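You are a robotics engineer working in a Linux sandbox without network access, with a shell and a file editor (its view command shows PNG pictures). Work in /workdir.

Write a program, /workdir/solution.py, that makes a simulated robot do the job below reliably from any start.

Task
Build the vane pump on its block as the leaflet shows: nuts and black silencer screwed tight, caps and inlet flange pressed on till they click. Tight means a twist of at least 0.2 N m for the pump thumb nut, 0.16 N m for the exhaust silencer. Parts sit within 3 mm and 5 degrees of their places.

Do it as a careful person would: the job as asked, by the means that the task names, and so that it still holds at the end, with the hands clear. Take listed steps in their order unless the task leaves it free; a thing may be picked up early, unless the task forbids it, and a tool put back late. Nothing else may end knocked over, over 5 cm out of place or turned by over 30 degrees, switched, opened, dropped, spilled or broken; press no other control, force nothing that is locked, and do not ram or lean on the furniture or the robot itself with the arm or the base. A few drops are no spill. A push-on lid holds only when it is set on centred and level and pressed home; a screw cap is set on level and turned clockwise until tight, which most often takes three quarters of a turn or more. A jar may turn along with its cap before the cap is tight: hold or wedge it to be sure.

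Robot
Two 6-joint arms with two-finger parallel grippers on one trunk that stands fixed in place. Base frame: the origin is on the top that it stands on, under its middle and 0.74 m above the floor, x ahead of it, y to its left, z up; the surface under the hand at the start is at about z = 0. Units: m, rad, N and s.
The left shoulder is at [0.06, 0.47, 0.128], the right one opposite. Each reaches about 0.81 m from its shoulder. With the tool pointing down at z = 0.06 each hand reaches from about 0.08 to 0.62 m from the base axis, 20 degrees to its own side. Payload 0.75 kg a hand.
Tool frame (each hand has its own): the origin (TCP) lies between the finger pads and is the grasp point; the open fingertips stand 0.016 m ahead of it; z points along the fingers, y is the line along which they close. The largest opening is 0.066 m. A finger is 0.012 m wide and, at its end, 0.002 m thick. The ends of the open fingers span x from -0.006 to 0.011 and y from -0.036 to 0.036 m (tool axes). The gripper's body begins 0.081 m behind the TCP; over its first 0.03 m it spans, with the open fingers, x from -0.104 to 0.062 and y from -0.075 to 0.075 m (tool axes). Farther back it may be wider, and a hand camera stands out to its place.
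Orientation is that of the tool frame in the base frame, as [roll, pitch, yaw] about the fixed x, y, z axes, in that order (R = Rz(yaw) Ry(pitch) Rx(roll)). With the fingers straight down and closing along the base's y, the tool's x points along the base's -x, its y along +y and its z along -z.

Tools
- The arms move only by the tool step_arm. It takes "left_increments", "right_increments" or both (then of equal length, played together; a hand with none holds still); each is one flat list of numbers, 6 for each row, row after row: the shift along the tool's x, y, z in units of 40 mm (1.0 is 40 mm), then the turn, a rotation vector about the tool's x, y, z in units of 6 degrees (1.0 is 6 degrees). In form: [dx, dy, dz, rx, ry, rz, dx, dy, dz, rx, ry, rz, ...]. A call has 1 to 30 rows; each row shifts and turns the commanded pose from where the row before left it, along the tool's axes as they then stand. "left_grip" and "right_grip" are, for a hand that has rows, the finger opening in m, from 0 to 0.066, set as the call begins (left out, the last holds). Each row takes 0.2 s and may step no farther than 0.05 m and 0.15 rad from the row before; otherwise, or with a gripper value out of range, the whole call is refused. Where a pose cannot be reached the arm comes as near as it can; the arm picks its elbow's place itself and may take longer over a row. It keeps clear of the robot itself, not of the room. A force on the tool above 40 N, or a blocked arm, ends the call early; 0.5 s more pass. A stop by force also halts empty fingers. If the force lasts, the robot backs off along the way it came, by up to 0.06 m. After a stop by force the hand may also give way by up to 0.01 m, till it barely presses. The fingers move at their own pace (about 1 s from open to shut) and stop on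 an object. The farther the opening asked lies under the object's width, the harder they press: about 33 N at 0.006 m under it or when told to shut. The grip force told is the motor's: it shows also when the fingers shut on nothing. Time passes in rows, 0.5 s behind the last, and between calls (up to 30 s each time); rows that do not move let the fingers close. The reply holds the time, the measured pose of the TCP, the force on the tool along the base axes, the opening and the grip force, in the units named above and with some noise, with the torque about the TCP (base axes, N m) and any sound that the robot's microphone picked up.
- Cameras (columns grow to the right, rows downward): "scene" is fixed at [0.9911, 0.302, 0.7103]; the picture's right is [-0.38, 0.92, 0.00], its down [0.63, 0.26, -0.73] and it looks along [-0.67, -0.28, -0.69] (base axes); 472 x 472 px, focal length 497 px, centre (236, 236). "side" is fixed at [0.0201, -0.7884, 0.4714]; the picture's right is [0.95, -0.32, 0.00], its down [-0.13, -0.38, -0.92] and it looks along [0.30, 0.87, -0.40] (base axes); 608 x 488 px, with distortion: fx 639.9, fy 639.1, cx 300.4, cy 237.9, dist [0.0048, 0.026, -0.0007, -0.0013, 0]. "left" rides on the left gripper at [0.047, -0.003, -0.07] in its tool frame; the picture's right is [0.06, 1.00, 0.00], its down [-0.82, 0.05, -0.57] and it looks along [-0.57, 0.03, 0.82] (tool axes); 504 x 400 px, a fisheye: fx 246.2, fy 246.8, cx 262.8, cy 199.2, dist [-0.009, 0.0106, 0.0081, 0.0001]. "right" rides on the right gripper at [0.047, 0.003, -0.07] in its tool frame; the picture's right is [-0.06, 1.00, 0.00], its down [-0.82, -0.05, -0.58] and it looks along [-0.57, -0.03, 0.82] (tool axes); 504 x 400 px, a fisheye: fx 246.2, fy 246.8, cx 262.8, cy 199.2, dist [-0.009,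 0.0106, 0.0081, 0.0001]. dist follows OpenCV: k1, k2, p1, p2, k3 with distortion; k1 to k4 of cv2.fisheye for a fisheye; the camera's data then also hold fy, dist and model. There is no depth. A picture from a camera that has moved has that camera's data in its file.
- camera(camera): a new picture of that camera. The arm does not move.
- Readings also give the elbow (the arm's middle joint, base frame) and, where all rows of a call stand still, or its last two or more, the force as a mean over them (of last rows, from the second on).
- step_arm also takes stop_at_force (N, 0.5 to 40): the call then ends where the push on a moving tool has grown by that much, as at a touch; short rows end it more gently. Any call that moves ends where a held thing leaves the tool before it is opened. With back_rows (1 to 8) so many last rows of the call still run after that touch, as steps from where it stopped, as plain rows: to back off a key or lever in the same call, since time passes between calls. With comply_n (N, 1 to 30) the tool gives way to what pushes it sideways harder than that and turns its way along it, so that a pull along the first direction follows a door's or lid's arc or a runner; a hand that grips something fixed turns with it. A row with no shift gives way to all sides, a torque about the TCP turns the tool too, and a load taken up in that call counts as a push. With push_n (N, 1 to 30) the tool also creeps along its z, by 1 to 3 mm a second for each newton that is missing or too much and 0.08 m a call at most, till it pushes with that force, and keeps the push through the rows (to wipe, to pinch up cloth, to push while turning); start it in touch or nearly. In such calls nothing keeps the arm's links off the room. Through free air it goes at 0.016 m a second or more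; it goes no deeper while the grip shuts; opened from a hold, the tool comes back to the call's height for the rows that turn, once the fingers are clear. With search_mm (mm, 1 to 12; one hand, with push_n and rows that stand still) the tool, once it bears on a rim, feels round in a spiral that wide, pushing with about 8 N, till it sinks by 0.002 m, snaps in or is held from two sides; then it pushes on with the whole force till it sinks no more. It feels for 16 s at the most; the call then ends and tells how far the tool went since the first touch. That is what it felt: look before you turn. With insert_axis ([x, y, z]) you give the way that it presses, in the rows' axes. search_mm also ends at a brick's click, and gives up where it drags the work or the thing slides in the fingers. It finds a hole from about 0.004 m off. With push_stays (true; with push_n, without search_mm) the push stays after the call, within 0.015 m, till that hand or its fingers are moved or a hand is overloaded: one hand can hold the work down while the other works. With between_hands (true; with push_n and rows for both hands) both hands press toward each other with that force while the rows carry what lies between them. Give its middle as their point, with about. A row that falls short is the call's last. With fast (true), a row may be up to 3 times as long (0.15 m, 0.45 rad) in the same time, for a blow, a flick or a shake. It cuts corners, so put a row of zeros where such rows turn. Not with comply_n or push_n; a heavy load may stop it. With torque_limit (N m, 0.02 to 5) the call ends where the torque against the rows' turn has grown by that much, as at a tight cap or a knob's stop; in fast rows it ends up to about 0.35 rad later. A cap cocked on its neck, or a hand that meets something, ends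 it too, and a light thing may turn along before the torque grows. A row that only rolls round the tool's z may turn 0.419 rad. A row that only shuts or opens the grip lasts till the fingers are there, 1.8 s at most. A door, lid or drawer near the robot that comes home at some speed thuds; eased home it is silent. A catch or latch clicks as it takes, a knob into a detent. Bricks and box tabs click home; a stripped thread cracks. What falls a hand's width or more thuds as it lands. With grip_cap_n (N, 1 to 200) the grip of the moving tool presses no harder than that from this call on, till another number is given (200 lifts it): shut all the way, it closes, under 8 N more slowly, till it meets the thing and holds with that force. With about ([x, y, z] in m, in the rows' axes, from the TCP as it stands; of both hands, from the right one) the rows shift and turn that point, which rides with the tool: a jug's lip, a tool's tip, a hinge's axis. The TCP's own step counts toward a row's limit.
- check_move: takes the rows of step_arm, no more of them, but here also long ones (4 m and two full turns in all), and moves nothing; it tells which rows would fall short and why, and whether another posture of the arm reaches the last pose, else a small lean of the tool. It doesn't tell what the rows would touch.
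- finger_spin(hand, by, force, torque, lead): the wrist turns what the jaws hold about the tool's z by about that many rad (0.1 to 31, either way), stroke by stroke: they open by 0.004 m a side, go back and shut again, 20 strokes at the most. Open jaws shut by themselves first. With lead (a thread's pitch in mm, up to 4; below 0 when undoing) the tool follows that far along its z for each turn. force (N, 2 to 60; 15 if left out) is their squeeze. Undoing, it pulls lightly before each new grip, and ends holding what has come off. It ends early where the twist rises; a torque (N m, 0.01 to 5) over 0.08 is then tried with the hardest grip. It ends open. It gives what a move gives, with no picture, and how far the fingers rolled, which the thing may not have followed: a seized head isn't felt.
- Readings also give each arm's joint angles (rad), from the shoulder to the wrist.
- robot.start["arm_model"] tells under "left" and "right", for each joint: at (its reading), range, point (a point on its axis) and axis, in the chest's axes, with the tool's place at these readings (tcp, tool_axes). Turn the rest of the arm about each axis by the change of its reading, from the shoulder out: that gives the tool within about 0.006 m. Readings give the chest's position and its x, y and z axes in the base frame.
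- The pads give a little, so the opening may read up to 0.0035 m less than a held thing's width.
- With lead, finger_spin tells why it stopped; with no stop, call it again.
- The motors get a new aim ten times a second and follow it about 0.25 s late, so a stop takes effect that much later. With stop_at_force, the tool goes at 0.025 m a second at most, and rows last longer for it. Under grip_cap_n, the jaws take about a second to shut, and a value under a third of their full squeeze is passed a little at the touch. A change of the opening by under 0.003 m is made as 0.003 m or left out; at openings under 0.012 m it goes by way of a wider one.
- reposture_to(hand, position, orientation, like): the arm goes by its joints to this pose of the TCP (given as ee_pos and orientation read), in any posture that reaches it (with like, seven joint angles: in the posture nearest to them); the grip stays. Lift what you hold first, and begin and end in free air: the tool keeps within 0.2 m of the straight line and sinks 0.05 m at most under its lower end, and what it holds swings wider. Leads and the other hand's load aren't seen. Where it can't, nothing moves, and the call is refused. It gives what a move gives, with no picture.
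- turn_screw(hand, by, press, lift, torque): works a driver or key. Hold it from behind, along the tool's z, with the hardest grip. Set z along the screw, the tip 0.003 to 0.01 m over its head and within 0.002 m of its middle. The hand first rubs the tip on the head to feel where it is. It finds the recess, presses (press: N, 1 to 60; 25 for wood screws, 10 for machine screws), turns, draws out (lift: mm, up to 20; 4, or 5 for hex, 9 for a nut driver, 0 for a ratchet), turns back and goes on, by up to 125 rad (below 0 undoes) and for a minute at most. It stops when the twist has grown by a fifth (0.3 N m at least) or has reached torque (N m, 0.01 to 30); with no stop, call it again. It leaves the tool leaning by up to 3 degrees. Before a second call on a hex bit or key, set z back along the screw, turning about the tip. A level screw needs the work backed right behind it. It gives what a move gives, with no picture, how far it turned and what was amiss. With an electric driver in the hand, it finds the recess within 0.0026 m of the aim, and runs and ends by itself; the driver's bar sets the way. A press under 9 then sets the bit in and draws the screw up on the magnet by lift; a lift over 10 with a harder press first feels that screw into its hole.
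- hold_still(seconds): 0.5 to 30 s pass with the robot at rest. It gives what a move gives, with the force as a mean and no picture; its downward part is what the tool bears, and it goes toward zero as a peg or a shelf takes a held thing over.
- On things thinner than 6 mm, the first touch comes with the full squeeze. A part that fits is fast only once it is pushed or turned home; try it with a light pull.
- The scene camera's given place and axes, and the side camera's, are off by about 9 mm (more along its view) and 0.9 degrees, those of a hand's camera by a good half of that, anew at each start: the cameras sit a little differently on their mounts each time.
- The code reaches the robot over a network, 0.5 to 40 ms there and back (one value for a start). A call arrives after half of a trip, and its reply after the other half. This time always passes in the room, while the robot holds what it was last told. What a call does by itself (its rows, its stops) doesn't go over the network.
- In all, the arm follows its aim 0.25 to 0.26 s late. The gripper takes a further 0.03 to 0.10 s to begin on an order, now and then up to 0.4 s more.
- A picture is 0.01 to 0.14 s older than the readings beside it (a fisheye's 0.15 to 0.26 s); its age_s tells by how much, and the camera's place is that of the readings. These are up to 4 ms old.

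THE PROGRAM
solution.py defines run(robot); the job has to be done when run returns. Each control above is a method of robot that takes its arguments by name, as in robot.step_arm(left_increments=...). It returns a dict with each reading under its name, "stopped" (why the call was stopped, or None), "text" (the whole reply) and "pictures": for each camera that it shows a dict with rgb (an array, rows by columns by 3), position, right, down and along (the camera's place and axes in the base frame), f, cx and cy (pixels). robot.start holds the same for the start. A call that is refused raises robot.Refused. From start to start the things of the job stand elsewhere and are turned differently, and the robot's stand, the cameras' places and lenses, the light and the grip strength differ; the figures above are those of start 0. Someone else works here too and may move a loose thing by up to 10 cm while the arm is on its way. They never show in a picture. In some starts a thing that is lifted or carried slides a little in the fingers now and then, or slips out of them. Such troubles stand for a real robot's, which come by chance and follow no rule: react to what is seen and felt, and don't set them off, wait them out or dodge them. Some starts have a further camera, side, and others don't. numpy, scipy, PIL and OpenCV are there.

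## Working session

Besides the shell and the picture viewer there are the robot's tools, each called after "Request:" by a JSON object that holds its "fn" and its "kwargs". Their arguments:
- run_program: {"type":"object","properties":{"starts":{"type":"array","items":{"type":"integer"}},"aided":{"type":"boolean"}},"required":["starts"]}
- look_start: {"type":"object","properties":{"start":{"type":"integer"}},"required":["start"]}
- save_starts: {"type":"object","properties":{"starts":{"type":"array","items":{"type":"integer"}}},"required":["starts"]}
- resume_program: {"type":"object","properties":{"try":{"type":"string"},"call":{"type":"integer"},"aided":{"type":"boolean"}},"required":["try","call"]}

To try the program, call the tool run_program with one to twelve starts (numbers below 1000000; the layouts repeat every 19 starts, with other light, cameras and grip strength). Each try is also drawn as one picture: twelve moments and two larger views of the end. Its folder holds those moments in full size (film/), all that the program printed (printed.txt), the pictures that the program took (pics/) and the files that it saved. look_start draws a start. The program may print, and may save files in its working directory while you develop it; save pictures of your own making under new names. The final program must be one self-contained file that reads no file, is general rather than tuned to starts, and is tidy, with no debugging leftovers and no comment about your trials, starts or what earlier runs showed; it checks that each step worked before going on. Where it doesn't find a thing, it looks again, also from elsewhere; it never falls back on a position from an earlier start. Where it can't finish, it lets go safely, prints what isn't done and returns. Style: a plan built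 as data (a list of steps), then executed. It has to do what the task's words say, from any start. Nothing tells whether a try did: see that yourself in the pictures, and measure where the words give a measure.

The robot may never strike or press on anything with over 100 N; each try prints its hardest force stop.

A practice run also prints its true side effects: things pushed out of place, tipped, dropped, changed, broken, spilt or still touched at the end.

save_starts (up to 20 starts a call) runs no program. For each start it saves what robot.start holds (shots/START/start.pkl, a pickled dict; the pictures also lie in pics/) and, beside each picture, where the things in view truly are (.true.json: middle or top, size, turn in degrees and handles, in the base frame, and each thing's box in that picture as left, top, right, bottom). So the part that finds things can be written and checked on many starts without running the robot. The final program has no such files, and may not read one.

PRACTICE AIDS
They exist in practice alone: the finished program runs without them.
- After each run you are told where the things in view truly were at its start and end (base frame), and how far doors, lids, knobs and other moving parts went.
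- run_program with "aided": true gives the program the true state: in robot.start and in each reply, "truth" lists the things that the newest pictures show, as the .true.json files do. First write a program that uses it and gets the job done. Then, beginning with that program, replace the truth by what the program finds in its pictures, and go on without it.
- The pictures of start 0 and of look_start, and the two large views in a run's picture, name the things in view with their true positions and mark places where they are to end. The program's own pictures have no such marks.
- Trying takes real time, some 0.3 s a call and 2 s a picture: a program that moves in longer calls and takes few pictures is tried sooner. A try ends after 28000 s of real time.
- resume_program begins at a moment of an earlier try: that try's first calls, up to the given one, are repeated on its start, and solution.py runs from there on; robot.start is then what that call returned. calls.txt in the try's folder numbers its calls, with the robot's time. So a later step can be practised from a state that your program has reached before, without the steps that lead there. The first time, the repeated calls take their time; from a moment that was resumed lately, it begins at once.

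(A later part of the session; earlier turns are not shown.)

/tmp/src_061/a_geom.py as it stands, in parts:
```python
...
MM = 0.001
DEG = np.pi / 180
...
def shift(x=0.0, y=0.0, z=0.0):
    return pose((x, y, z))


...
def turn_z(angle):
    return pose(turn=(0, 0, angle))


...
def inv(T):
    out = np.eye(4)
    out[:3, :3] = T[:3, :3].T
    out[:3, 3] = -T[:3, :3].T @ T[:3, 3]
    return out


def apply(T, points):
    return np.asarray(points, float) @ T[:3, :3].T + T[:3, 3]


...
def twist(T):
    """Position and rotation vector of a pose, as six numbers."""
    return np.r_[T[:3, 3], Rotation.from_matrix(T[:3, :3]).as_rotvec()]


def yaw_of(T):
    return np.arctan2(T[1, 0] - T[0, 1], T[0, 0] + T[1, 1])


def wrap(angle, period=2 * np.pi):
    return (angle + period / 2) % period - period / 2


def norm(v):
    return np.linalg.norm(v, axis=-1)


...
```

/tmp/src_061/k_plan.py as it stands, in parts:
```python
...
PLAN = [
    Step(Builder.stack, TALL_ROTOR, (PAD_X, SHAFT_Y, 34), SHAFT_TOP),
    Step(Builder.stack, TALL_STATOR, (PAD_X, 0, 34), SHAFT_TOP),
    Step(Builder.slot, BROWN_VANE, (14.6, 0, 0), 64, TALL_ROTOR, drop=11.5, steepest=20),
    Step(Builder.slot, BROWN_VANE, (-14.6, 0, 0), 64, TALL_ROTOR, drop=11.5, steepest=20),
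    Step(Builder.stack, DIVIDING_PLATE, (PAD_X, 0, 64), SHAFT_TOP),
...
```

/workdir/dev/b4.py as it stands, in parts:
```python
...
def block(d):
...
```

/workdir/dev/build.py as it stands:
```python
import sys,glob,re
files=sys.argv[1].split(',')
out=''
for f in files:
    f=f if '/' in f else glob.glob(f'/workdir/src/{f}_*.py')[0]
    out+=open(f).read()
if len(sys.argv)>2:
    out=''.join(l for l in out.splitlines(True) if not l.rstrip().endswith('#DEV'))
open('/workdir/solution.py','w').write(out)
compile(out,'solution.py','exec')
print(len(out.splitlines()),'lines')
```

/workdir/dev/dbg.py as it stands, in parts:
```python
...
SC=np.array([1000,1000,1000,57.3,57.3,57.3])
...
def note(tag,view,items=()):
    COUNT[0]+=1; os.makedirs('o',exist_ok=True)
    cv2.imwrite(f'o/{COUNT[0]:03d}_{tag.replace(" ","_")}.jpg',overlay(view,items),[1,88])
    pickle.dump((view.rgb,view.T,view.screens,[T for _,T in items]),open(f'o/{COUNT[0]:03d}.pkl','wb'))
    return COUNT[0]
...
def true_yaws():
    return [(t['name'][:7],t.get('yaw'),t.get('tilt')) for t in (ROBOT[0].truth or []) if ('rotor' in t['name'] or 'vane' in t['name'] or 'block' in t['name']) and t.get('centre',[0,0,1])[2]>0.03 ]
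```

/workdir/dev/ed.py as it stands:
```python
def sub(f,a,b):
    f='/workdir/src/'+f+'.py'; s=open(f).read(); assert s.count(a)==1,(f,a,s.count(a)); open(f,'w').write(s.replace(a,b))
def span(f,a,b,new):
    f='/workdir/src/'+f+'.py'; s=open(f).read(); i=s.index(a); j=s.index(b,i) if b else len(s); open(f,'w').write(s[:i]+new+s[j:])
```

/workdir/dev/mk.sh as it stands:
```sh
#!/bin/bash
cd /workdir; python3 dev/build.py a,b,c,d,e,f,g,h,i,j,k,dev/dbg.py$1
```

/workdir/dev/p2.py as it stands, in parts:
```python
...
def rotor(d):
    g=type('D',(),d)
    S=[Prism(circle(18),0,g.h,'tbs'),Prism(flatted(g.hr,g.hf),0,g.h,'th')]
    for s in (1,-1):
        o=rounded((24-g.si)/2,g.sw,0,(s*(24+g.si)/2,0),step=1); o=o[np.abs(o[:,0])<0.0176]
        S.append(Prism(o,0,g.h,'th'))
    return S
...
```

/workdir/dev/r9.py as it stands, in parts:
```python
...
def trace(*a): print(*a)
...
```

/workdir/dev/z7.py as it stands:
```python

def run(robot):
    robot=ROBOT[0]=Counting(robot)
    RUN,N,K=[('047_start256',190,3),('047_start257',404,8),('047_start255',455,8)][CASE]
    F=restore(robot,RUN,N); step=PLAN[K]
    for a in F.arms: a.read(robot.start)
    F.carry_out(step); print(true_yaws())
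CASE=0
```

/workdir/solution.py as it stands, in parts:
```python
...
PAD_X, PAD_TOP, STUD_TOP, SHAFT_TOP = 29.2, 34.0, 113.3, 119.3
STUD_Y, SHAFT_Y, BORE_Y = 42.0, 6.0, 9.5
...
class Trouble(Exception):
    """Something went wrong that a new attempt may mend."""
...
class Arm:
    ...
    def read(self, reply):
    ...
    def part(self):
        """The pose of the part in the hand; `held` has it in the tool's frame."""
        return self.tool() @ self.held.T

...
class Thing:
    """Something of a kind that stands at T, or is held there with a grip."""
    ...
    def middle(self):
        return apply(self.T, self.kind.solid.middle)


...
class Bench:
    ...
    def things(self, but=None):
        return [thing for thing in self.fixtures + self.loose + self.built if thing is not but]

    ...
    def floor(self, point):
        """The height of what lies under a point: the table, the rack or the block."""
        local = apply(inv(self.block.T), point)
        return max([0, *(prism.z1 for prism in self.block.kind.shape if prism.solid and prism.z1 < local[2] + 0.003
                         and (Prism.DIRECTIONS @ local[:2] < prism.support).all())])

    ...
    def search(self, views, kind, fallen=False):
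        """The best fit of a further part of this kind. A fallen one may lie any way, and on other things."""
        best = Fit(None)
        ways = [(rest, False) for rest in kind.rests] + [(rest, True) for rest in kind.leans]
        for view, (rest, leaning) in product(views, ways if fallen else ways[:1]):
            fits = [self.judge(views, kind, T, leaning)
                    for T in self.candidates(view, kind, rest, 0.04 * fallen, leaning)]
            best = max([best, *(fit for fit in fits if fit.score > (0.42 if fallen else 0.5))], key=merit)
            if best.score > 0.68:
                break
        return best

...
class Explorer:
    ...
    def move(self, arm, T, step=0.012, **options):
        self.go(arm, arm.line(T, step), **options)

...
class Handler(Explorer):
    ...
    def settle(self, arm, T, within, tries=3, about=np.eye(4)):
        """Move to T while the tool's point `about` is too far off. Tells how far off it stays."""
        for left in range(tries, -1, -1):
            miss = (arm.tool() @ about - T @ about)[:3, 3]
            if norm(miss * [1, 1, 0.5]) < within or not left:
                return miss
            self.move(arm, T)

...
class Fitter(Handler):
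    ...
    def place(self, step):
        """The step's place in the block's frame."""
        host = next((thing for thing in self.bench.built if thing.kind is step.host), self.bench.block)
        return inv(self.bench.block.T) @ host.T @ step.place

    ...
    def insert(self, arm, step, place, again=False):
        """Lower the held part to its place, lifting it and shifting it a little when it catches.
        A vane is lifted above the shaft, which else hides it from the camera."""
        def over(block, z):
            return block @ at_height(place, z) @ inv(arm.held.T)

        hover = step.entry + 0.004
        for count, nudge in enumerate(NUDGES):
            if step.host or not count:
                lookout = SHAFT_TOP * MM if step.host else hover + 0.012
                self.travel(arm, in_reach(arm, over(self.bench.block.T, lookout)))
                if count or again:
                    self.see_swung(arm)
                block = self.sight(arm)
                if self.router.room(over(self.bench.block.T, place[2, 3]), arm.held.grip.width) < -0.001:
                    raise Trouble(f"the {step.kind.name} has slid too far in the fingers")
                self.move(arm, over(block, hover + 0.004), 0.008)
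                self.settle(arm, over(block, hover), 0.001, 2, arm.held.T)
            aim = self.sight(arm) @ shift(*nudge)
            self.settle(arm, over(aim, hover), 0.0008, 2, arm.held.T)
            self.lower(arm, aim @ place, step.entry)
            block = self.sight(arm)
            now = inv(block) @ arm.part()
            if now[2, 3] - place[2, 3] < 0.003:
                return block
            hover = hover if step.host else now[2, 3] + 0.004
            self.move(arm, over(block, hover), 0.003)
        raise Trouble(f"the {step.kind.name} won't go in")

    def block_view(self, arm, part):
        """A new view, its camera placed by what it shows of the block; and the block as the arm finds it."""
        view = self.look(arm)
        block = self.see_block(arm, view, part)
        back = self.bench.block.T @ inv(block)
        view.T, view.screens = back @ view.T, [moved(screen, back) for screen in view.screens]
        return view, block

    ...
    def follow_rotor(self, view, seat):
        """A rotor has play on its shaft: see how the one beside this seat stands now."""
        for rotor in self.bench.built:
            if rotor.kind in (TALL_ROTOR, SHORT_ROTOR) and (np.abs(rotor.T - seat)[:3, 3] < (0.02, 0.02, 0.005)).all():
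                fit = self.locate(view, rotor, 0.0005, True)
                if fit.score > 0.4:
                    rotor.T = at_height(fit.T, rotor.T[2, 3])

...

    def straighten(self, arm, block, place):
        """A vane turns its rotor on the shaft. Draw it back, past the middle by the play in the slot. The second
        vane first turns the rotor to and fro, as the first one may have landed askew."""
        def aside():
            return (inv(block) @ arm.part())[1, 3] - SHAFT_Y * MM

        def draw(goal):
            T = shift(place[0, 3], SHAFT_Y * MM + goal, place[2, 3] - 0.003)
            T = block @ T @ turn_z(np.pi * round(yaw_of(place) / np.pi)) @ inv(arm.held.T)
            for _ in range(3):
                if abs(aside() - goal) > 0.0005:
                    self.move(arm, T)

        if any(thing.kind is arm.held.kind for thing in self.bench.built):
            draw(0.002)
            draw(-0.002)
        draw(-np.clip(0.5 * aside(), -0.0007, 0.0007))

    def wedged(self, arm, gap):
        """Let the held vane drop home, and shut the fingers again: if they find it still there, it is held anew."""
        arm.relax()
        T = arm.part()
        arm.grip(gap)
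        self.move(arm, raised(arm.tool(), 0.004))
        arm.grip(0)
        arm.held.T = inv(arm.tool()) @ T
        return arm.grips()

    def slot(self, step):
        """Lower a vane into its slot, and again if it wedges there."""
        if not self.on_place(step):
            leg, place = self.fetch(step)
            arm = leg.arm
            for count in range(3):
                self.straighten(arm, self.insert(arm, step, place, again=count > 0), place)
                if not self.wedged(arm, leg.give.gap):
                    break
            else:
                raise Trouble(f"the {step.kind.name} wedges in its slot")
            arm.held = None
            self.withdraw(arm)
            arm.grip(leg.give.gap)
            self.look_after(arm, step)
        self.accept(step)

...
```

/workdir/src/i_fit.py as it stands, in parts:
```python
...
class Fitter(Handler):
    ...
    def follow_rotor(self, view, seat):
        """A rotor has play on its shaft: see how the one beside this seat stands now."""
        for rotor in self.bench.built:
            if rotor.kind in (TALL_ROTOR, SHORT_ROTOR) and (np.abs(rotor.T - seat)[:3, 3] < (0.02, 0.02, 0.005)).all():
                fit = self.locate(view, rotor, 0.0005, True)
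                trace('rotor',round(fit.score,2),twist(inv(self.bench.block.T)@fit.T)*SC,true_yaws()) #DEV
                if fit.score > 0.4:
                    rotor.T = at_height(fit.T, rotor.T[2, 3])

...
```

```bash
cd /workdir; cat > /tmp/e2.py <<'E'
exec(open('dev/ed.py').read())
sub('i_fit','''            self.settle(arm, over(aim, hover), 0.0008, 2, arm.held.T)
''','''            if norm(self.settle(arm, over(aim, hover), 0.0008, 2, arm.held.T)[:2]) > 0.005:
                raise Trouble(f"the {step.kind.name} can't be brought over its place")
''')
sub('i_fit','''            if now[2, 3] - place[2, 3] < 0.003:
                return block
''','''            if now[2, 3] - place[2, 3] < 0.003:
                if norm((now - place)[:2, 3]) > 0.006:
                    raise Trouble(f"the {step.kind.name} has come down beside its place")
                return block
''')
span('i_fit','    def straighten(','    def wedged(','''    def straighten(self, arm, step, block, place):
        """A vane turns its rotor on the shaft. Draw it back, past the middle by the play in the slot. The second
        vane turns the rotor to and fro, as the first one may have landed askew, and then by eye to the middle."""
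        def aside():
            return (inv(block) @ arm.part())[1, 3] - SHAFT_Y * MM

        def draw(goal):
            T = shift(place[0, 3], SHAFT_Y * MM + goal, place[2, 3] - 0.003)
            T = block @ T @ turn_z(np.pi * round(yaw_of(place) / np.pi)) @ inv(arm.held.T)
            for count in range(3):
                if abs(aside() - goal) > (0.0005 if count else 0.0003):
                    self.move(arm, T)
                    trace('drawn',round(goal*1000,2),round(aside()*1000,2),true_yaws()) #DEV

        trace('aside',round(aside()*1000,2),true_yaws()) #DEV
        if not any(thing.kind is step.kind for thing in self.bench.built):
            return draw(-np.clip(0.5 * aside(), -0.0007, 0.0007))
        for goal in (0.002, -0.002, 0.0003):
            draw(goal)
        for _ in range(6):
            view, _ = self.block_view(arm, Thing(step.kind, arm.part()))
            self.follow_rotor(view, self.bench.block.T @ self.place(step))
            turn = wrap(yaw_of(self.place(step)), np.pi)
            trace('turn',round(turn/DEG,2)) #DEV
            if abs(turn) < 1.3 * DEG:
                break
            draw(np.clip(aside() - turn * (place[0, 3] - PAD_X * MM), -0.002, 0.002))

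''')
sub('i_fit','self.straighten(arm, self.insert(','self.straighten(arm, step, self.insert(')
sub('f_bench','''        ways = [(rest, False) for rest in kind.rests] + [(rest, True) for rest in kind.leans]
''','''        levels = (0, self.floor(apply(self.block.T, (PAD_X * MM, -0.03, 1))))
        ways = [(shift(z=level) @ rest, False) for level in levels for rest in kind.rests]
        ways += [(rest, True) for rest in kind.leans]
''')
sub('f_bench','A fallen one may lie any way, and on other things.','A fallen one may lie any way, also on the pump.')
sub('i_fit',"""trace('rotor',round(fit.score,2),twist(inv(self.bench.block.T)@fit.T)*SC,true_yaws())""","""trace('rotor',round(fit.score,2),round(fit.share,2),twist(inv(self.bench.block.T)@fit.T)*SC,true_yaws(),note('rotor',fit.seen,[(fit.shape,fit.T)]))""")
E
python3 /tmp/e2.py; grep -n "def wrap" -A3 src/a_geom.py; dev/mk.sh ,dev/z7.py; tail -3 solution.py
```

```text
91:def wrap(angle, period=2 * np.pi):
92-    return (angle + period / 2) % period - period / 2
93-
94-
2268 lines
    for a in F.arms: a.read(robot.start)
    F.carry_out(step); print(true_yaws())
CASE=0
```

Request:
{"fn": "resume_program", "kwargs": {"try": "047_start256", "call": 190, "aided": true}}

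```text
start 256: the program ran to its end; ended at 512 s after 49 calls; force stops 0; side effects: none; picture: runs/062_start256/film.png
truly, at the start (base frame, m): tall rotor middle [0.389, 0.095, 0.015], turned -93.0 degrees; tall stator middle [0.241, 0.212, 0.015], turned 32.0 degrees; dividing plate middle [0.417, 0.247, 0.005], turned 95.0 degrees; short rotor middle [0.223, -0.197, 0.01], turned 82.0 degrees; short stator middle [0.3, -0.416, 0.01], turned -158.0 degrees; end plate middle [0.273, -0.304, 0.006], turned 29.0 degrees; brown vane middle [0.24, 0.004, 0.019], turned -90.0 degrees; brown vane middle [0.24, -0.032, 0.019], turned -90.0 degrees; black vane middle [0.24, -0.068, 0.014], turned -90.0 degrees; black vane middle [0.24, -0.104, 0.014], turned -90.0 degrees; pump thumb nut middle [0.422, -0.183, 0.009], turned 63.0 degrees; pump thumb nut middle [0.556, -0.37, 0.009], turned 178.0 degrees; shaft cap middle [0.166, -0.066, 0.009], turned 111.0 degrees; inlet flange middle [0.465, 0.09, 0.015], turned -138.0 degrees; ballast cap middle [0.083, -0.013, 0.009], turned -153.0 degrees; exhaust silencer middle [0.503, -0.033, 0.016], turned -155.0 degrees
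truly, at the end (base frame, m): tall rotor middle [0.39, -0.044, 0.049], turned -90.0 degrees; tall stator middle [0.39, -0.05, 0.049], turned -90.0 degrees; dividing plate middle [0.417, 0.247, 0.005], turned 95.0 degrees; short rotor middle [0.223, -0.197, 0.01], turned 82.0 degrees; short stator middle [0.3, -0.416, 0.01], turned -158.0 degrees; end plate middle [0.273, -0.304, 0.006], turned 29.0 degrees; brown vane middle [0.376, -0.044, 0.049], turned 90.0 degrees; brown vane middle [0.404, -0.044, 0.049], turned -87.0 degrees; black vane middle [0.24, -0.068, 0.014], turned -90.0 degrees; black vane middle [0.24, -0.104, 0.014], turned -90.0 degrees; pump thumb nut middle [0.422, -0.183, 0.009], turned 63.0 degrees; pump thumb nut middle [0.556, -0.37, 0.009], turned 178.0 degrees; shaft cap middle [0.166, -0.066, 0.009], turned 111.0 degrees; inlet flange middle [0.465, 0.09, 0.015], turned -138.0 degrees; ballast cap middle [0.083, -0.013, 0.009], turned -153.0 degrees; exhaust silencer middle [0.503, -0.033, 0.016], turned -155.0 degrees
[('tall ro', -90.0, 0), ('brown v', 90.0, 0), ('brown v', -87.0, 0)]
```

```bash
cd /workdir; grep -E "aside|drawn|rotor|turn|pinch" runs/062_start256/trace.txt | cut -c1-200; python3 - <<'E'
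import glob,cv2,numpy as np
fs=sorted(glob.glob('/workdir/runs/062_start256/o/*rotor.jpg'))
cv2.imwrite('/workdir/v/a.png',np.hstack([cv2.resize(cv2.imread(f)[100:460,350:710],None,fx=1.2,fy=1.2) for f in fs[:3]]))
E
```

```text
[219] aside 0.78 [('tall ro', -89.0, 0), ('brown v', 91.0, 0), ('brown v', -84.0, 0)]
[220] drawn 2.0 1.12 [('tall ro', -91.0, 0), ('brown v', 90.0, 0), ('brown v', -85.0, 0)]
[221] drawn 2.0 1.36 [('tall ro', -92.0, 0), ('brown v', 90.0, 0), ('brown v', -86.0, 0)]
[222] drawn 2.0 1.37 [('tall ro', -93.0, 0), ('brown v', 90.0, 0), ('brown v', -87.0, 0)]
[223] drawn -2.0 -1.02 [('tall ro', -90.0, 0), ('brown v', 90.0, 0), ('brown v', -87.0, 0)]
[224] drawn -2.0 -0.44 [('tall ro', -90.0, 0), ('brown v', 90.0, 0), ('brown v', -87.0, 0)]
[225] drawn -2.0 -0.6 [('tall ro', -90.0, 0), ('brown v', 90.0, 0), ('brown v', -87.0, 0)]
[226] drawn 0.3 0.28 [('tall ro', -90.0, 0), ('brown v', 90.0, 1), ('brown v', -87.0, 0)]
[227] rotor 0.84 0.45 [29.53  5.83 34.64  0.01  0.03 -0.22] [('tall ro', -90.0, 0), ('brown v', 90.0, 1), ('brown v', -87.0, 0)] 11
[227] turn -0.22
[231] pinch 0.0 [('tall ro', -90.0, 0), ('brown v', 90.0, 0), ('brown v', -87.0, 0)]
[239] rotor 0.95 0.6 [29.56  5.79 34.85  0.01  0.03 -0.26] [('tall ro', -90.0, 0), ('brown v', 90.0, 0), ('brown v', -87.0, 0)] 16
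```

View /workdir/v/a.png

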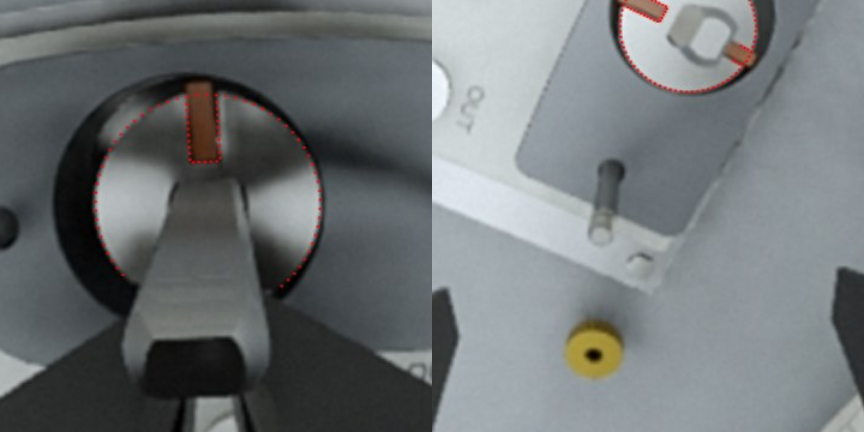

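```bash
cd /workdir; cat > /tmp/e3.py <<'E'
exec(open('dev/ed.py').read())
span('i_fit','    def straighten(','    def wedged(','''    def straighten(self, arm, step, block, place):
        """A vane turns its rotor on the shaft. Draw the first one back, past the middle by the play in the slot.
        It may land askew, so with the second one turn the rotor to and fro, and then to the middle."""
        def aside():
            return (inv(block) @ arm.part())[1, 3] - SHAFT_Y * MM

        def draw(goal):
            T = shift(place[0, 3], SHAFT_Y * MM + goal, place[2, 3] - 0.003)
            self.move(arm, block @ T @ turn_z(np.pi * round(yaw_of(place) / np.pi)) @ inv(arm.held.T))
            trace('drawn',round(goal*1000,2),round(aside()*1000,2),true_yaws()) #DEV

        def turn():
            view, _ = self.block_view(arm, Thing(step.kind, arm.part()))
            self.follow_rotor(view, self.bench.block.T @ self.place(step))
            return wrap(yaw_of(self.place(step)), np.pi)

        trace('aside',round(aside()*1000,2),true_yaws()) #DEV
        if not any(thing.kind is step.kind for thing in self.bench.built):
            return draw(-np.clip(0.5 * aside(), -0.0007, 0.0007))
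        now = turn()
        for angle in np.array([1, -1, 0]) * np.copysign(4 * DEG, now):
            goal = aside()
            for _ in range(4 if angle else 8):
                if abs(angle - now) > 1.3 * DEG:
                    goal = np.clip(goal + (angle - now) * (place[0, 3] - PAD_X * MM), -0.003, 0.003)
                    draw(goal)
                    now = turn()

''')
E
python3 /tmp/e3.py; cat > dev/z10.py <<'E'

PLAN[9:]=[]
E
dev/mk.sh ,dev/z10.py
```

```text
2262 lines
```

Request:
{"fn": "run_program", "kwargs": {"starts": [334,336,343,315,325,330], "aided": true}}

```text
start 334: the program ran to its end; ended at 886 s after 494 calls; force stops 0; side effects: none; picture: runs/063_start334/film.png
truly, at the start (base frame, m): tall rotor middle [0.077, -0.203, 0.015], turned 140.0 degrees; tall stator middle [0.169, 0.248, 0.015], turned 2.0 degrees; dividing plate middle [0.45, 0.233, 0.005], turned -90.0 degrees; short rotor middle [0.519, -0.137, 0.01], turned -47.0 degrees; short stator middle [0.211, -0.382, 0.01], turned 100.0 degrees; end plate middle [0.434, -0.253, 0.006], turned 180.0 degrees; brown vane middle [0.24, 0.004, 0.019], turned -90.0 degrees; brown vane middle [0.24, -0.032, 0.019], turned -90.0 degrees; black vane middle [0.24, -0.068, 0.014], turned -90.0 degrees; black vane middle [0.24, -0.104, 0.014], turned -90.0 degrees; pump thumb nut middle [0.304, -0.308, 0.009], turned 135.0 degrees; pump thumb nut middle [0.481, -0.013, 0.009], turned 138.0 degrees; shaft cap middle [0.406, -0.489, 0.009], turned 116.0 degrees; inlet flange middle [0.337, 0.254, 0.015], turned 114.0 degrees; ballast cap middle [0.326, 0.103, 0.009], turned -141.0 degrees; exhaust silencer middle [0.165, 0.03, 0.016], turned -124.0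 degrees
truly, at the end (base frame, m): tall rotor middle [0.39, -0.044, 0.049], turned 89.0 degrees; tall stator middle [0.39, -0.051, 0.049], turned -90.0 degrees; dividing plate middle [0.39, -0.05, 0.069], turned -90.0 degrees; short rotor middle [0.39, -0.045, 0.084], turned -84.0 degrees; short stator middle [0.389, -0.05, 0.084], turned -90.0 degrees; end plate middle [0.434, -0.253, 0.006], turned 180.0 degrees; brown vane middle [0.376, -0.043, 0.049], turned 89.0 degrees; brown vane middle [0.405, -0.043, 0.049], turned -90.0 degrees; black vane middle [0.404, -0.043, 0.084], turned -89.0 degrees; black vane middle [0.375, -0.046, 0.084], turned 91.0 degrees; pump thumb nut middle [0.304, -0.308, 0.009], turned 135.0 degrees; pump thumb nut middle [0.481, -0.013, 0.009], turned 138.0 degrees; shaft cap middle [0.406, -0.489, 0.009], turned 116.0 degrees; inlet flange middle [0.337, 0.254, 0.015], turned 114.0 degrees; ballast cap middle [0.326, 0.103, 0.009], turned -141.0 degrees; exhaust silencer middle [0.165, 0.03, 0.016], turned -124.0 degrees
The pump is built.

start 336: the program ran to its end; ended at 1125 s after 589 calls; force stops 0; side effects: none; picture: runs/063_start336/film.png
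truly, at the start (base frame, m): tall rotor middle [0.107, -0.009, 0.015], turned 123.0 degrees; tall stator middle [0.253, 0.204, 0.015], turned 77.0 degrees; dividing plate middle [0.21, 0.327, 0.005], turned 165.0 degrees; short rotor middle [0.374, -0.363, 0.01], turned 0.0 degrees; short stator middle [0.479, -0.305, 0.01], turned 84.0 degrees; end plate middle [0.3, -0.221, 0.006], turned -82.0 degrees; brown vane middle [0.19, 0.054, 0.019], turned -90.0 degrees; brown vane middle [0.19, 0.018, 0.019], turned -90.0 degrees; black vane middle [0.19, -0.018, 0.014], turned -90.0 degrees; black vane middle [0.19, -0.054, 0.014], turned -90.0 degrees; pump thumb nut middle [0.47, -0.144, 0.009], turned 164.0 degrees; pump thumb nut middle [0.08, -0.166, 0.009], turned -30.0 degrees; shaft cap middle [0.194, -0.255, 0.009], turned 153.0 degrees; inlet flange middle [0.398, 0.168, 0.015], turned 30.0 degrees; ballast cap middle [0.067, 0.095, 0.009], turned -36.0 degrees; exhaust silencer middle [0.446, -0.08, 0.016], turned 158.0 degrees
truly, at the end (base frame, m): tall rotor middle [0.34, 0.006, 0.049], turned 90.0 degrees; tall stator middle [0.34, 0.0, 0.049], turned -90.0 degrees; dividing plate middle [0.34, 0.0, 0.069], turned -90.0 degrees; short rotor middle [0.34, 0.006, 0.084], turned 91.0 degrees; short stator middle [0.341, 0.0, 0.084], turned -90.0 degrees; end plate middle [0.3, -0.221, 0.006], turned -82.0 degrees; brown vane middle [0.326, 0.006, 0.049], turned 91.0 degrees; brown vane middle [0.354, 0.006, 0.049], turned -90.0 degrees; black vane middle [0.356, 0.007, 0.084], turned -89.0 degrees; black vane middle [0.325, 0.007, 0.084], turned 91.0 degrees; pump thumb nut middle [0.47, -0.144, 0.009], turned 164.0 degrees; pump thumb nut middle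 [0.08, -0.166, 0.009], turned -30.0 degrees; shaft cap middle [0.194, -0.255, 0.009], turned 153.0 degrees; inlet flange middle [0.398, 0.168, 0.015], turned 30.0 degrees; ballast cap middle [0.067, 0.095, 0.009], turned -36.0 degrees; exhaust silencer middle [0.446, -0.08, 0.016], turned 158.0 degrees
stack the tall stator: the tall stator isn't between the fingers
stack the short rotor: the short rotor isn't between the fingers
The pump is built.

start 343: the program ran to its end; ended at 852 s after 470 calls; force stops 0; side effects: none; picture: runs/063_start343/film.png
truly, at the start (base frame, m): tall rotor middle [0.338, 0.205, 0.015], turned -25.0 degrees; tall stator middle [0.153, 0.325, 0.015], turned 48.0 degrees; dividing plate middle [0.389, 0.31, 0.005], turned 138.0 degrees; short rotor middle [0.184, -0.291, 0.01], turned -118.0 degrees; short stator middle [0.418, -0.181, 0.01], turned -123.0 degrees; end plate middle [0.255, -0.117, 0.006], turned 79.0 degrees; brown vane middle [0.19, 0.104, 0.019], turned -90.0 degrees; brown vane middle [0.19, 0.068, 0.019], turned -90.0 degrees; black vane middle [0.19, 0.032, 0.014], turned -90.0 degrees; black vane middle [0.19, -0.004, 0.014], turned -90.0 degrees; pump thumb nut middle [0.264, 0.191, 0.009], turned -91.0 degrees; pump thumb nut middle [0.272, -0.227, 0.009], turned -166.0 degrees; shaft cap middle [0.085, -0.063, 0.009], turned 145.0 degrees; inlet flange middle [0.457, 0.112, 0.015], turned -90.0 degrees; ballast cap middle [0.322, 0.47, 0.009], turned 139.0 degrees; exhaust silencer middle [0.457, -0.077, 0.016], turned -127.0 degrees
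truly, at the end (base frame, m): tall rotor middle [0.34, 0.056, 0.049], turned 92.0 degrees; tall stator middle [0.34, 0.049, 0.049], turned -90.0 degrees; dividing plate middle [0.34, 0.05, 0.069], turned -90.0 degrees; short rotor middle [0.34, 0.055, 0.084], turned -90.0 degrees; short stator middle [0.34, 0.05, 0.084], turned -90.0 degrees; end plate middle [0.255, -0.117, 0.006], turned 79.0 degrees; brown vane middle [0.326, 0.055, 0.049], turned 94.0 degrees; brown vane middle [0.354, 0.056, 0.049], turned -90.0 degrees; black vane middle [0.355, 0.055, 0.084], turned -90.0 degrees; black vane middle [0.326, 0.055, 0.084], turned 90.0 degrees; pump thumb nut middle [0.264, 0.191, 0.009], turned -91.0 degrees; pump thumb nut middle [0.272, -0.227, 0.009], turned -166.0 degrees; shaft cap middle [0.085, -0.063, 0.009], turned 145.0 degrees; inlet flange middle [0.457, 0.112, 0.015], turned -90.0 degrees; ballast cap middle [0.322, 0.47, 0.009], turned 139.0 degrees; exhaust silencer middle [0.457, -0.077, 0.016], turned -127.0 degrees
The pump is built.

start 315: the program ran to its end; ended at 900 s after 497 calls; force stops 0; side effects: none; picture: runs/063_start315/film.png
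truly, at the start (base frame, m): tall rotor middle [0.077, -0.203, 0.015], turned 140.0 degrees; tall stator middle [0.169, 0.248, 0.015], turned 2.0 degrees; dividing plate middle [0.45, 0.233, 0.005], turned -90.0 degrees; short rotor middle [0.519, -0.137, 0.01], turned -47.0 degrees; short stator middle [0.211, -0.382, 0.01], turned 100.0 degrees; end plate middle [0.434, -0.253, 0.006], turned 180.0 degrees; brown vane middle [0.24, 0.004, 0.019], turned -90.0 degrees; brown vane middle [0.24, -0.032, 0.019], turned -90.0 degrees; black vane middle [0.24, -0.068, 0.014], turned -90.0 degrees; black vane middle [0.24, -0.104, 0.014], turned -90.0 degrees; pump thumb nut middle [0.304, -0.307, 0.009], turned 135.0 degrees; pump thumb nut middle [0.481, -0.013, 0.009], turned 138.0 degrees; shaft cap middle [0.407, -0.489, 0.009], turned 116.0 degrees; inlet flange middle [0.337, 0.254, 0.015], turned 114.0 degrees; ballast cap middle [0.326, 0.103, 0.009], turned -141.0 degrees; exhaust silencer middle [0.165, 0.03, 0.016], turned -124.0 degrees
truly, at the end (base frame, m): tall rotor middle [0.39, -0.045, 0.049], turned 91.0 degrees; tall stator middle [0.39, -0.05, 0.049], turned -90.0 degrees; dividing plate middle [0.39, -0.05, 0.069], turned -90.0 degrees; short rotor middle [0.39, -0.044, 0.084], turned -90.0 degrees; short stator middle [0.39, -0.051, 0.084], turned -90.0 degrees; end plate middle [0.434, -0.253, 0.006], turned 180.0 degrees; brown vane middle [0.375, -0.045, 0.049], turned 90.0 degrees; brown vane middle [0.404, -0.045, 0.049], turned -90.0 degrees; black vane middle [0.405, -0.043, 0.084], turned -89.0 degrees; black vane middle [0.376, -0.044, 0.084], turned 90.0 degrees; pump thumb nut middle [0.304, -0.307, 0.009], turned 135.0 degrees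; pump thumb nut middle [0.481, -0.013, 0.009], turned 138.0 degrees; shaft cap middle [0.407, -0.489, 0.009], turned 116.0 degrees; inlet flange middle [0.337, 0.254, 0.015], turned 114.0 degrees; ballast cap middle [0.326, 0.103, 0.009], turned -141.0 degrees; exhaust silencer middle [0.165, 0.03, 0.016], turned -124.0 degrees
stack the short stator: the right arm was stopped: out of reach
The pump is built.

start 325: the program ran to its end; ended at 993 s after 518 calls; force stops 0; side effects: none; picture: runs/063_start325/film.png
truly, at the start (base frame, m): tall rotor middle [0.199, 0.229, 0.015], turned 97.0 degrees; tall stator middle [0.48, 0.061, 0.015], turned 73.0 degrees; dividing plate middle [0.351, 0.36, 0.005], turned 127.0 degrees; short rotor middle [0.177, -0.001, 0.01], turned 116.0 degrees; short stator middle [0.247, -0.143, 0.01], turned 172.0 degrees; end plate middle [0.192, -0.268, 0.006], turned 17.0 degrees; brown vane middle [0.24, 0.104, 0.019], turned -90.0 degrees; brown vane middle [0.24, 0.068, 0.019], turned -90.0 degrees; black vane middle [0.24, 0.032, 0.014], turned -90.0 degrees; black vane middle [0.24, -0.004, 0.014], turned -90.0 degrees; pump thumb nut middle [0.395, -0.273, 0.009], turned 98.0 degrees; pump thumb nut middle [0.438, -0.366, 0.009], turned -109.0 degrees; shaft cap middle [0.342, -0.162, 0.009], turned 133.0 degrees; inlet flange middle [0.408, 0.254, 0.015], turned -82.0 degrees; ballast cap middle [0.53, 0.326, 0.009], turned -80.0 degrees; exhaust silencer middle [0.458, -0.103, 0.016], turned 122.0 degrees
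truly, at the end (base frame, m): tall rotor middle [0.39, 0.056, 0.049], turned -89.0 degrees; tall stator middle [0.39, 0.049, 0.049], turned -90.0 degrees; dividing plate middle [0.39, 0.049, 0.069], turned -90.0 degrees; short rotor middle [0.39, 0.056, 0.084], turned 91.0 degrees; short stator middle [0.391, 0.05, 0.084], turned -90.0 degrees; end plate middle [0.192, -0.268, 0.006], turned 17.0 degrees; brown vane middle [0.375, 0.055, 0.049], turned 91.0 degrees; brown vane middle [0.404, 0.056, 0.049], turned -90.0 degrees; black vane middle [0.404, 0.056, 0.084], turned -90.0 degrees; black vane middle [0.376, 0.056, 0.084], turned 90.0 degrees; pump thumb nut middle [0.395, -0.273, 0.009], turned 98.0 degrees; pump thumb nut middle [0.438, -0.366, 0.009], turned -109.0 degrees; shaft cap middle [0.342, -0.162, 0.009], turned 133.0 degrees; inlet flange middle [0.408, 0.254, 0.015], turned -82.0 degrees; ballast cap middle [0.53, 0.326, 0.009], turned -80.0 degrees; exhaust silencer middle [0.458, -0.103, 0.016], turned 122.0 degrees
stack the short stator: the short stator can't be brought over its place
The pump is built.

start 330: the program ran to its end; ended at 1396 s after 697 calls; force stops 0; side effects: none; picture: runs/063_start330/film.png
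truly, at the start (base frame, m): tall rotor middle [0.252, -0.106, 0.015], turned 23.0 degrees; tall stator middle [0.214, 0.329, 0.015], turned -10.0 degrees; dividing plate middle [0.263, 0.209, 0.005], turned -105.0 degrees; short rotor middle [0.352, -0.311, 0.01], turned 164.0 degrees; short stator middle [0.174, -0.233, 0.01], turned 2.0 degrees; end plate middle [0.495, -0.182, 0.006], turned -79.0 degrees; brown vane middle [0.24, 0.104, 0.019], turned -90.0 degrees; brown vane middle [0.24, 0.068, 0.019], turned -90.0 degrees; black vane middle [0.24, 0.032, 0.014], turned -90.0 degrees; black vane middle [0.24, -0.004, 0.014], turned -90.0 degrees; pump thumb nut middle [0.309, -0.064, 0.009], turned -109.0 degrees; pump thumb nut middle [0.337, -0.125, 0.009], turned -97.0 degrees; shaft cap middle [0.419, 0.191, 0.009], turned 170.0 degrees; inlet flange middle [0.432, 0.285, 0.015], turned -106.0 degrees; ballast cap middle [0.107, 0.08, 0.009], turned 138.0 degrees; exhaust silencer middle [0.46, 0.36, 0.016], turned -25.0 degrees
truly, at the end (base frame, m): tall rotor middle [0.197, -0.06, 0.015], turned 151.0 degrees; tall stator middle [0.214, 0.329, 0.015], turned -10.0 degrees; dividing plate middle [0.263, 0.209, 0.005], turned -105.0 degrees; short rotor middle [0.352, -0.311, 0.01], turned 164.0 degrees; short stator middle [0.174, -0.233, 0.01], turned 2.0 degrees; end plate middle [0.495, -0.182, 0.006], turned -79.0 degrees; brown vane middle [0.24, 0.104, 0.019], turned -90.0 degrees; brown vane middle [0.24, 0.068, 0.019], turned -90.0 degrees; black vane middle [0.24, 0.032, 0.014], turned -90.0 degrees; black vane middle [0.24, -0.004, 0.014], turned -90.0 degrees; pump thumb nut middle [0.309, -0.064, 0.009], turned -109.0 degrees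; pump thumb nut middle [0.337, -0.125, 0.009], turned -97.0 degrees; shaft cap middle [0.419, 0.191, 0.009], turned 170.0 degrees; inlet flange middle [0.432, 0.285, 0.015], turned -106.0 degrees; ballast cap middle [0.107, 0.08, 0.009], turned 138.0 degrees; exhaust silencer middle [0.46, 0.36, 0.016], turned -25.0 degrees
stack the tall rotor: the tall rotor isn't between the fingers
stack the tall rotor: the tall rotor isn't between the fingers
stack the tall rotor: the tall rotor isn't between the fingers
stack the tall rotor: the tall rotor won't go in
stack the tall rotor: the tall rotor won't go in
stack the tall rotor: the tall rotor won't go in
Stopped: stack the tall rotor failed 6 times
Not done: stack the tall rotor; stack the tall stator; slot the brown vane; slot the brown vane; stack the dividing plate; stack the short rotor; stack the short stator; slot the black vane; slot the black vane
```

```bash
cd /workdir; awk '/===== 8/,0' runs/063_start334/trace.txt | grep -E "aside|drawn|rotor|pinch|INSERTED|STOP|inspect" | sed "s/('tall ro[^)]*), //; s/('brown v[^)]*), //g" | cut -c1-170; echo; awk '/===== 3/,/===== 4/' runs/063_start343/trace.txt | grep -E "aside|drawn|rotor|pinch|INSERTED|STOP|inspect" | cut -c1-170
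```

```text
[469] INSERTED [ 0.06 -0.18 -4.32 -0.13 -0.05 -0.15]
[469] aside 0.09 [('short r', -90.0, 0), ('black v', -90.0, 0), ('black v', 90.0, 0)]
[470] rotor 0.96 0.46 [29.64  6.06 74.67 -0.    0.02 -0.25] [('short r', -90.0, 0), ('black v', -90.0, 0), ('black v', 90.0, 0)] 137
[471] drawn 1.08 0.5 [('short r', -90.0, 0), ('black v', -90.0, 0), ('black v', 90.0, 0)]
[472] rotor 0.95 0.46 [29.69  6.24 74.82  0.    0.02 -0.31] [('short r', -90.0, 0), ('black v', -90.0, 0), ('black v', 90.0, 0)] 139
[473] drawn 2.05 0.98 [('short r', -92.0, 0), ('black v', -90.0, 0), ('black v', 89.0, 0)]
[474] rotor 0.97 0.46 [29.64  6.43 74.81  0.    0.02 -1.22] [('short r', -92.0, 0), ('black v', -90.0, 0), ('black v', 89.0, 0)] 141
[475] drawn 2.79 1.37 [('short r', -94.0, 0), ('black v', -92.0, 0), ('black v', 89.0, 0)]
[476] rotor 0.95 0.46 [29.43  6.5  74.85  0.01  0.01 -3.88] [('short r', -94.0, 0), ('black v', -92.0, 0), ('black v', 89.0, 0)] 143
[477] drawn -0.7 0.27 [('short r', -93.0, 0), ('black v', -92.0, 0), ('black v', 90.0, 0)]
[478] rotor 0.9 0.46 [29.34  6.1  74.7   0.03  0.   -3.09] [('short r', -93.0, 0), ('black v', -92.0, 0), ('black v', 90.0, 0)] 145
[479] drawn -2.57 -0.35 [('short r', -92.0, 0), ('black v', -92.0, 0), ('black v', 90.0, 0)]
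[480] rotor 0.95 0.46 [29.44  5.81 74.78  0.05  0.   -2.31] [('short r', -92.0, 0), ('black v', -92.0, 0), ('black v', 90.0, 0)] 147
[481] drawn -3.0 -1.0 [('short r', -90.0, 0), ('black v', -92.0, 0), ('black v', 90.0, 0)]
[482] rotor 0.95 0.46 [29.5   5.71 74.74  0.05  0.   -0.69] [('short r', -90.0, 0), ('black v', -92.0, 0), ('black v', 90.0, 0)] 149
[483] drawn -3.0 -2.23 [('short r', -84.0, 0), ('black v', -89.0, 0), ('black v', 90.0, 0)]
[484] rotor 0.88 0.46 [30.28  6.07 74.87  0.05  0.03  1.05] [('short r', -84.0, 0), ('black v', -89.0, 0), ('black v', 90.0, 0)] 151
[488] pinch 0.0 [('short r', -84.0, 0), ('black v', -89.0, 0), ('black v', 91.0, 0)]
[492] inspect black vane 0.71 0.62 4 [-0.29 -0.55  0.29  0.02 -0.01 -0.38] [2.6] True 153
[492] rotor 0.93 0.67 [30.35  6.26 75.26  0.04  0.03  5.09] [('short r', -84.0, 0), ('black v', -89.0, 0), ('black v', 91.0, 0)] 154

[221] INSERTED [-0.33 -0.56 -1.57  0.05  0.34  0.12]
[221] aside 0.33 [('tall ro', 90.0, 0), ('brown v', 90.0, 1), ('brown v', -90.0, 0)]
[222] rotor 0.92 0.43 [29.35  5.74 34.42  0.01 -0.02 -0.31] [('tall ro', 90.0, 0), ('brown v', 90.0, 1), ('brown v', -90.0, 0)] 48
[223] drawn 1.29 0.45 [('tall ro', 90.0, 0), ('brown v', 90.0, 0), ('brown v', -90.0, 0)]
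[224] rotor 0.94 0.43 [29.41  5.75 34.45  0.01 -0.02 -0.32] [('tall ro', 90.0, 0), ('brown v', 90.0, 0), ('brown v', -90.0, 0)] 50
[225] drawn 2.24 1.23 [('tall ro', 89.0, 0), ('brown v', 90.0, 0), ('brown v', -90.0, 0)]
[226] rotor 0.94 0.41 [29.32  6.34 34.39 -0.01 -0.02 -0.89] [('tall ro', 89.0, 0), ('brown v', 90.0, 0), ('brown v', -90.0, 0)] 52
[227] drawn 3.0 1.21 [('tall ro', 89.0, 0), ('brown v', 90.0, 0), ('brown v', -90.0, 0)]
[228] rotor 0.95 0.41 [29.23  6.43 34.46 -0.01 -0.03 -1.17] [('tall ro', 89.0, 0), ('brown v', 90.0, 0), ('brown v', -90.0, 0)] 54
[229] drawn 3.0 1.23 [('tall ro', 89.0, 0), ('brown v', 90.0, 0), ('brown v', -90.0, 0)]
[230] rotor 0.95 0.41 [29.23  6.44 34.48 -0.01 -0.04 -1.11] [('tall ro', 89.0, 0), ('brown v', 90.0, 0), ('brown v', -90.0, 0)] 56
[231] drawn -0.09 -0.94 [('tall ro', 90.0, 0), ('brown v', 90.0, 0), ('brown v', -90.0, 0)]
[232] rotor 0.93 0.43 [29.46  5.67 34.44  0.02 -0.03 -0.06] [('tall ro', 90.0, 0), ('brown v', 90.0, 0), ('brown v', -90.0, 0)] 58
[233] drawn -1.15 -0.94 [('tall ro', 90.0, 0), ('brown v', 90.0, 0), ('brown v', -90.0, 0)]
[234] rotor 0.95 0.43 [29.43  5.61 34.42  0.02 -0.03  0.38] [('tall ro', 90.0, 0), ('brown v', 90.0, 0), ('brown v', -90.0, 0)] 60
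[235] drawn -2.08 -1.04 [('tall ro', 91.0, 0), ('brown v', 90.0, 0), ('brown v', -90.0, 0)]
[236] rotor 0.93 0.43 [29.43  5.56 34.43  0.03 -0.04  0.59] [('tall ro', 91.0, 0), ('brown v', 90.0, 0), ('brown v', -90.0, 0)] 62
[237] drawn -2.97 -1.4 [('tall ro', 92.0, 0), ('brown v', 91.0, 1), ('brown v', -90.0, 0)]
[238] rotor 0.94 0.43 [29.35  5.53 34.37  0.03 -0.04  1.11] [('tall ro', 92.0, 0), ('brown v', 91.0, 1), ('brown v', -90.0, 0)] 64
[242] pinch 0.0 [('tall ro', 92.0, 0), ('brown v', 94.0, 0), ('brown v', -90.0, 0)]
[246] inspect brown vane 0.92 0.21 2 [ 0.17 -0.59 -0.24  0.03  0.01  0.28] [1.7] True 66
[250] inspect brown vane 0.86 1.0 7 [ 0.53 -0.5   0.2   0.03  0.03  0.62] [5.8] True 68
[250] rotor 0.93 0.57 [29.45  5.47 34.82  0.04 -0.04  2.22] [('tall ro', 92.0, 0), ('brown v', 94.0, 0), ('brown v', -90.0, 0)] 69
```

```bash
cd /workdir; awk '/===== 6/,/TROUBLE/' runs/063_start325/trace.txt | cut -c1-200; echo; awk '/===== 0/,0' runs/063_start330/trace.txt | grep -v lower | cut -c1-200 | head -70
```

```text
[345] ===== 6 stack the short stator 674.8
[345] route short stator ['right 15/15 (0.2,0.9) [0.39 0.05]']
[351] refit short stator 0.87 1.0 [0.28 0.2  1.72 0.2  0.08 0.38] 96
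[353] refit short stator 0.87 1.0 [ 0.11 -0.04 -0.49  0.13  0.   -0.05] 97
[357] settle 3 [ 0.12 -0.78 -0.91]
[360] held 55.4 62.6 0.77 1.0 [-0.42  0.83  0.35 -0.3  -0.01  0.06] 98
[364] held 55.4 57.9 0.71 1.0 [ 0.01 -0.01  0.1  -0.04 -0.12 -0.15] 99
[364] block 0.82 41 [ 0.02 -0.48 -0.5  -0.13  0.09 -0.  ] 100
[367] settle 2 [-1.18 -2.2  -6.92]
[368] held 55.4 55.1 0.68 1.0 [0.09 0.01 0.19 0.15 0.93 0.03] 101
[368] block 0.82 45 [ 0.18 -0.95 -0.81 -0.24  0.13 -0.02] 102
[370] settle 2 [-3.18 -4.45  6.13]
[370] TROUBLE the short stator can't be brought over its place

[70] ===== 0 stack the tall rotor 185.9
[70] route tall rotor ['left 30/30 (0.6,0.6) [0.39 0.06]']
[74] refit tall rotor 0.82 0.98 [-0.78 -0.15 -0.44 -0.06 -0.14  0.24] 1
[76] refit tall rotor 0.84 1.0 [ 0.9   0.39 -0.24  0.28 -0.21 -0.13] 2
[78] settle 1 [ 0.36 -0.36 -0.91]
[80] REPLY step_arm stopped in row 10 (left hand): the held thing left the tool; the commanded pose is now the measured one {'stopped in row 10 (left hand)': 'the held thing left the tool; the command
[80] STOP stopped in row 10 (left hand): the held thing left the tool; the commanded pose is now the [-4.   7.  -1.6] [ 1.07  0.94  0.76  0.54  1.36 -1.48]
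[81] TROUBLE the tall rotor isn't between the fingers
[89] seek tall rotor 2 0.77 [ 258.72 -103.82   15.09] [3, 4]
[98] confirm tall rotor 3 0.79 141 [ 258.4  -103.62   15.44] [-0. -0.  1.] [5, 6, 7]
[99] route tall rotor ['right 30/30 (0.5,0.9) [0.39 0.06]']
[105] refit tall rotor 0.93 1.0 [-0.27  0.3  -0.26 -0.02 -0.01 -0.02] 8
[107] refit tall rotor 0.93 1.0 [-0.26 -0.64  0.23  0.02  0.   -0.05] 9
[109] settle 1 [-0.31 -0.56  0.45]
[112] held 36.1 36.9 0.84 1.0 [-1.64  0.24 -0.06  0.17 -0.04  0.03] 10
[113] REPLY step_arm stopped in row 5 (right hand): the held thing left the tool; the commanded pose is now the measured one {'stopped in row 5 (right hand)': 'the held thing left the tool; the comman
[113] STOP stopped in row 5 (right hand): the held thing left the tool; the commanded pose is now the [-1.  -0.3  0.3] [ 1.24 -0.05  2.01 -0.45  0.81 -2.28]
[114] TROUBLE the tall rotor isn't between the fingers
[122] seek tall rotor 2 0.46 [ 162.11 -208.08   48.3 ] [11, 12]
[131] confirm tall rotor 3 0.25 37 [ 167.34 -211.02   15.15] [0. 0. 1.] [13, 14, 15]
[131] seek tall rotor 2 0.0 0.0 [16, 17]
[137] seek tall rotor 4 0.67 [239.14 -68.36  19.02] [18, 19]
[146] confirm tall rotor 3 0.68 83 [238.63 -68.22  19.44] [-1. -0. -0.] [20, 21, 22]
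[147] route tall rotor ['right 38/52 (0.6,1.2) [0.18 0.24]', 'left 4/4 (0.0,0.2) [0.39 0.06]']
[151] refit tall rotor 0.74 1.0 [ 1.59  0.27  0.08 -0.25  0.02 -0.  ] 23
[153] refit tall rotor 0.7 1.0 [-0.38  0.08 -0.09 -0.04 -0.02 -0.  ] 24
[156] settle 2 [ 0.65  0.44 -1.13]
[158] REPLY step_arm stopped in row 8 (right hand): the held thing left the tool; the commanded pose is now the measured one {'stopped in row 8 (right hand)': 'the held thing left the tool; the comman
[158] STOP stopped in row 8 (right hand): the held thing left the tool; the commanded pose is now the [-1.6  0.6 -0.4] [0.87 0.32 1.91 0.8  0.93 1.3 ]
[159] TROUBLE the tall rotor isn't between the fingers
[165] seek tall rotor 2 0.51 [ 157.71 -198.84   48.38] [25, 26]
[174] confirm tall rotor 3 0.2 32 [ 161.75 -202.19   14.77] [0. 0. 1.] [27, 28, 29]
[174] seek tall rotor 2 0.59 [ 189.05 -204.29   53.06] [30, 31]
[182] confirm tall rotor 3 0.22 30 [ 188.52 -208.56   50.  ] [-0.97 -0.07 -0.24] [32, 33, 34]
[188] seek tall rotor 4 0.69 [236.7  -61.37  19.08] [35, 36]
[197] confirm tall rotor 3 0.69 83 [236.7  -61.58  19.07] [-1.  0.  0.] [37, 38, 39]
[198] route tall rotor ['right 52/37 (1.2,0.6) [0.12 0.  ]', 'left 4/4 (0.1,0.2) [0.39 0.06]']
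[204] refit tall rotor 0.69 0.49 [ 0.13 -0.3   0.08  0.2  -0.14  0.07] 40
[206] refit tall rotor 0.59 0.99 [ 0.09  0.2  -0.41 -0.17 -0.38  0.14] 41
[210] settle 3 [1.05 1.06 0.2 ]
[213] held 35.9 20.5 0.47 1.0 [ 0.38 -1.49 -0.17  0.08  0.07 -0.2 ] 42
[217] held 35.9 24.4 0.55 1.0 [ 0.04 -0.01  0.06 -0.06 -0.01  0.05] 43
[223] route tall rotor ['left 4/4 (0.1,0.2) [0.39 0.06]']
[230] refit tall rotor 0.53 1.0 [-1.01  0.88 -0.44 -0.11  0.02  2.68] 44
[232] refit tall rotor 0.53 0.98 [ 0.08 -0.06  0.64 -0.02 -0.02  1.11] 45
[234] settle 1 [ 0.32 -0.64 -0.79]
[237] held 36.1 29.1 0.5 0.98 [ 0.09 -0.82 -0.18 -0.11 -0.08 -0.34] 46
[239] held 36.1 32.1 0.55 0.98 [-0.04  0.01 -0.04  0.08  0.09 -0.3 ] 47
[239] block 0.73 117 [-0.2  -0.35 -1.8   0.02  0.21  0.09] 48
[242] settle 2 [-0.73 -0.74  2.22]
[243] held 36.1 34.3 0.58 0.99 [-0.01  0.02 -0.01  0.09  0.07 -0.41] 49
[243] block 0.74 114 [ 0.44 -0.15 -1.39  0.03  0.22 -0.05] 50
[245] settle 2 [ 0.13 -0.14  0.7 ]
[250] held 36.1 33.2 0.56 0.99 [ 0.    0.01  0.02 -0.08  0.04 -0.2 ] 51
[250] block 0.74 111 [ 0.37  0.07 -1.18  0.11  0.22  0.02] 52
[250] INSERTED [ 0.14 -0.22 83.49  0.37  0.05  0.09]
[252] held 36.1 32.7 0.55 1.0 [-0.   -0.02  0.02  0.06 -0.06 -0.47] 53
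[252] block 0.73 111 [ 0.62  0.21 -0.93  0.14  0.13 -0.04] 54
[254] settle 2 [-0.31  0.79 -0.32]
[258] held 36.1 34.3 0.58 1.0 [ 0.03  0.03 -0.06  0.03  0.04 -0.13] 55
[258] block 0.75 111 [ 0.27  0.3  -1.05  0.12  0.27 -0.02] 56
[258] INSERTED [ 0.12 -0.31 83.4   0.31  0.33  0.11]
[260] held 36.1 34.5 0.58 1.0 [-0.01 -0.02  0.02 -0.03 -0.04 -0.17] 57
[260] block 0.75 111 [ 0.18  0.13 -1.26  0.12  0.24  0.06] 58
[261] settle 1 [-0.44  0.03 -0.65]
[265] held 36.1 33.1 0.56 1.0 [-0.02 -0.01  0.04  0.05 -0.03 -0.33] 59
[265] block 0.74 112 [-0.    0.27 -1.35  0.15  0.29 -0.04] 60
[265] INSERTED [ 0.31 -1.09 83.41  0.05 -0.05  0.33]
[267] held 36.1 33.1 0.56 1.0 [ 0.02  0.   -0.02 -0.06 -0.02 -0.13] 61
[267] block 0.75 114 [-0.31 -0.01 -1.03  0.08  0.34 -0.06] 62
```

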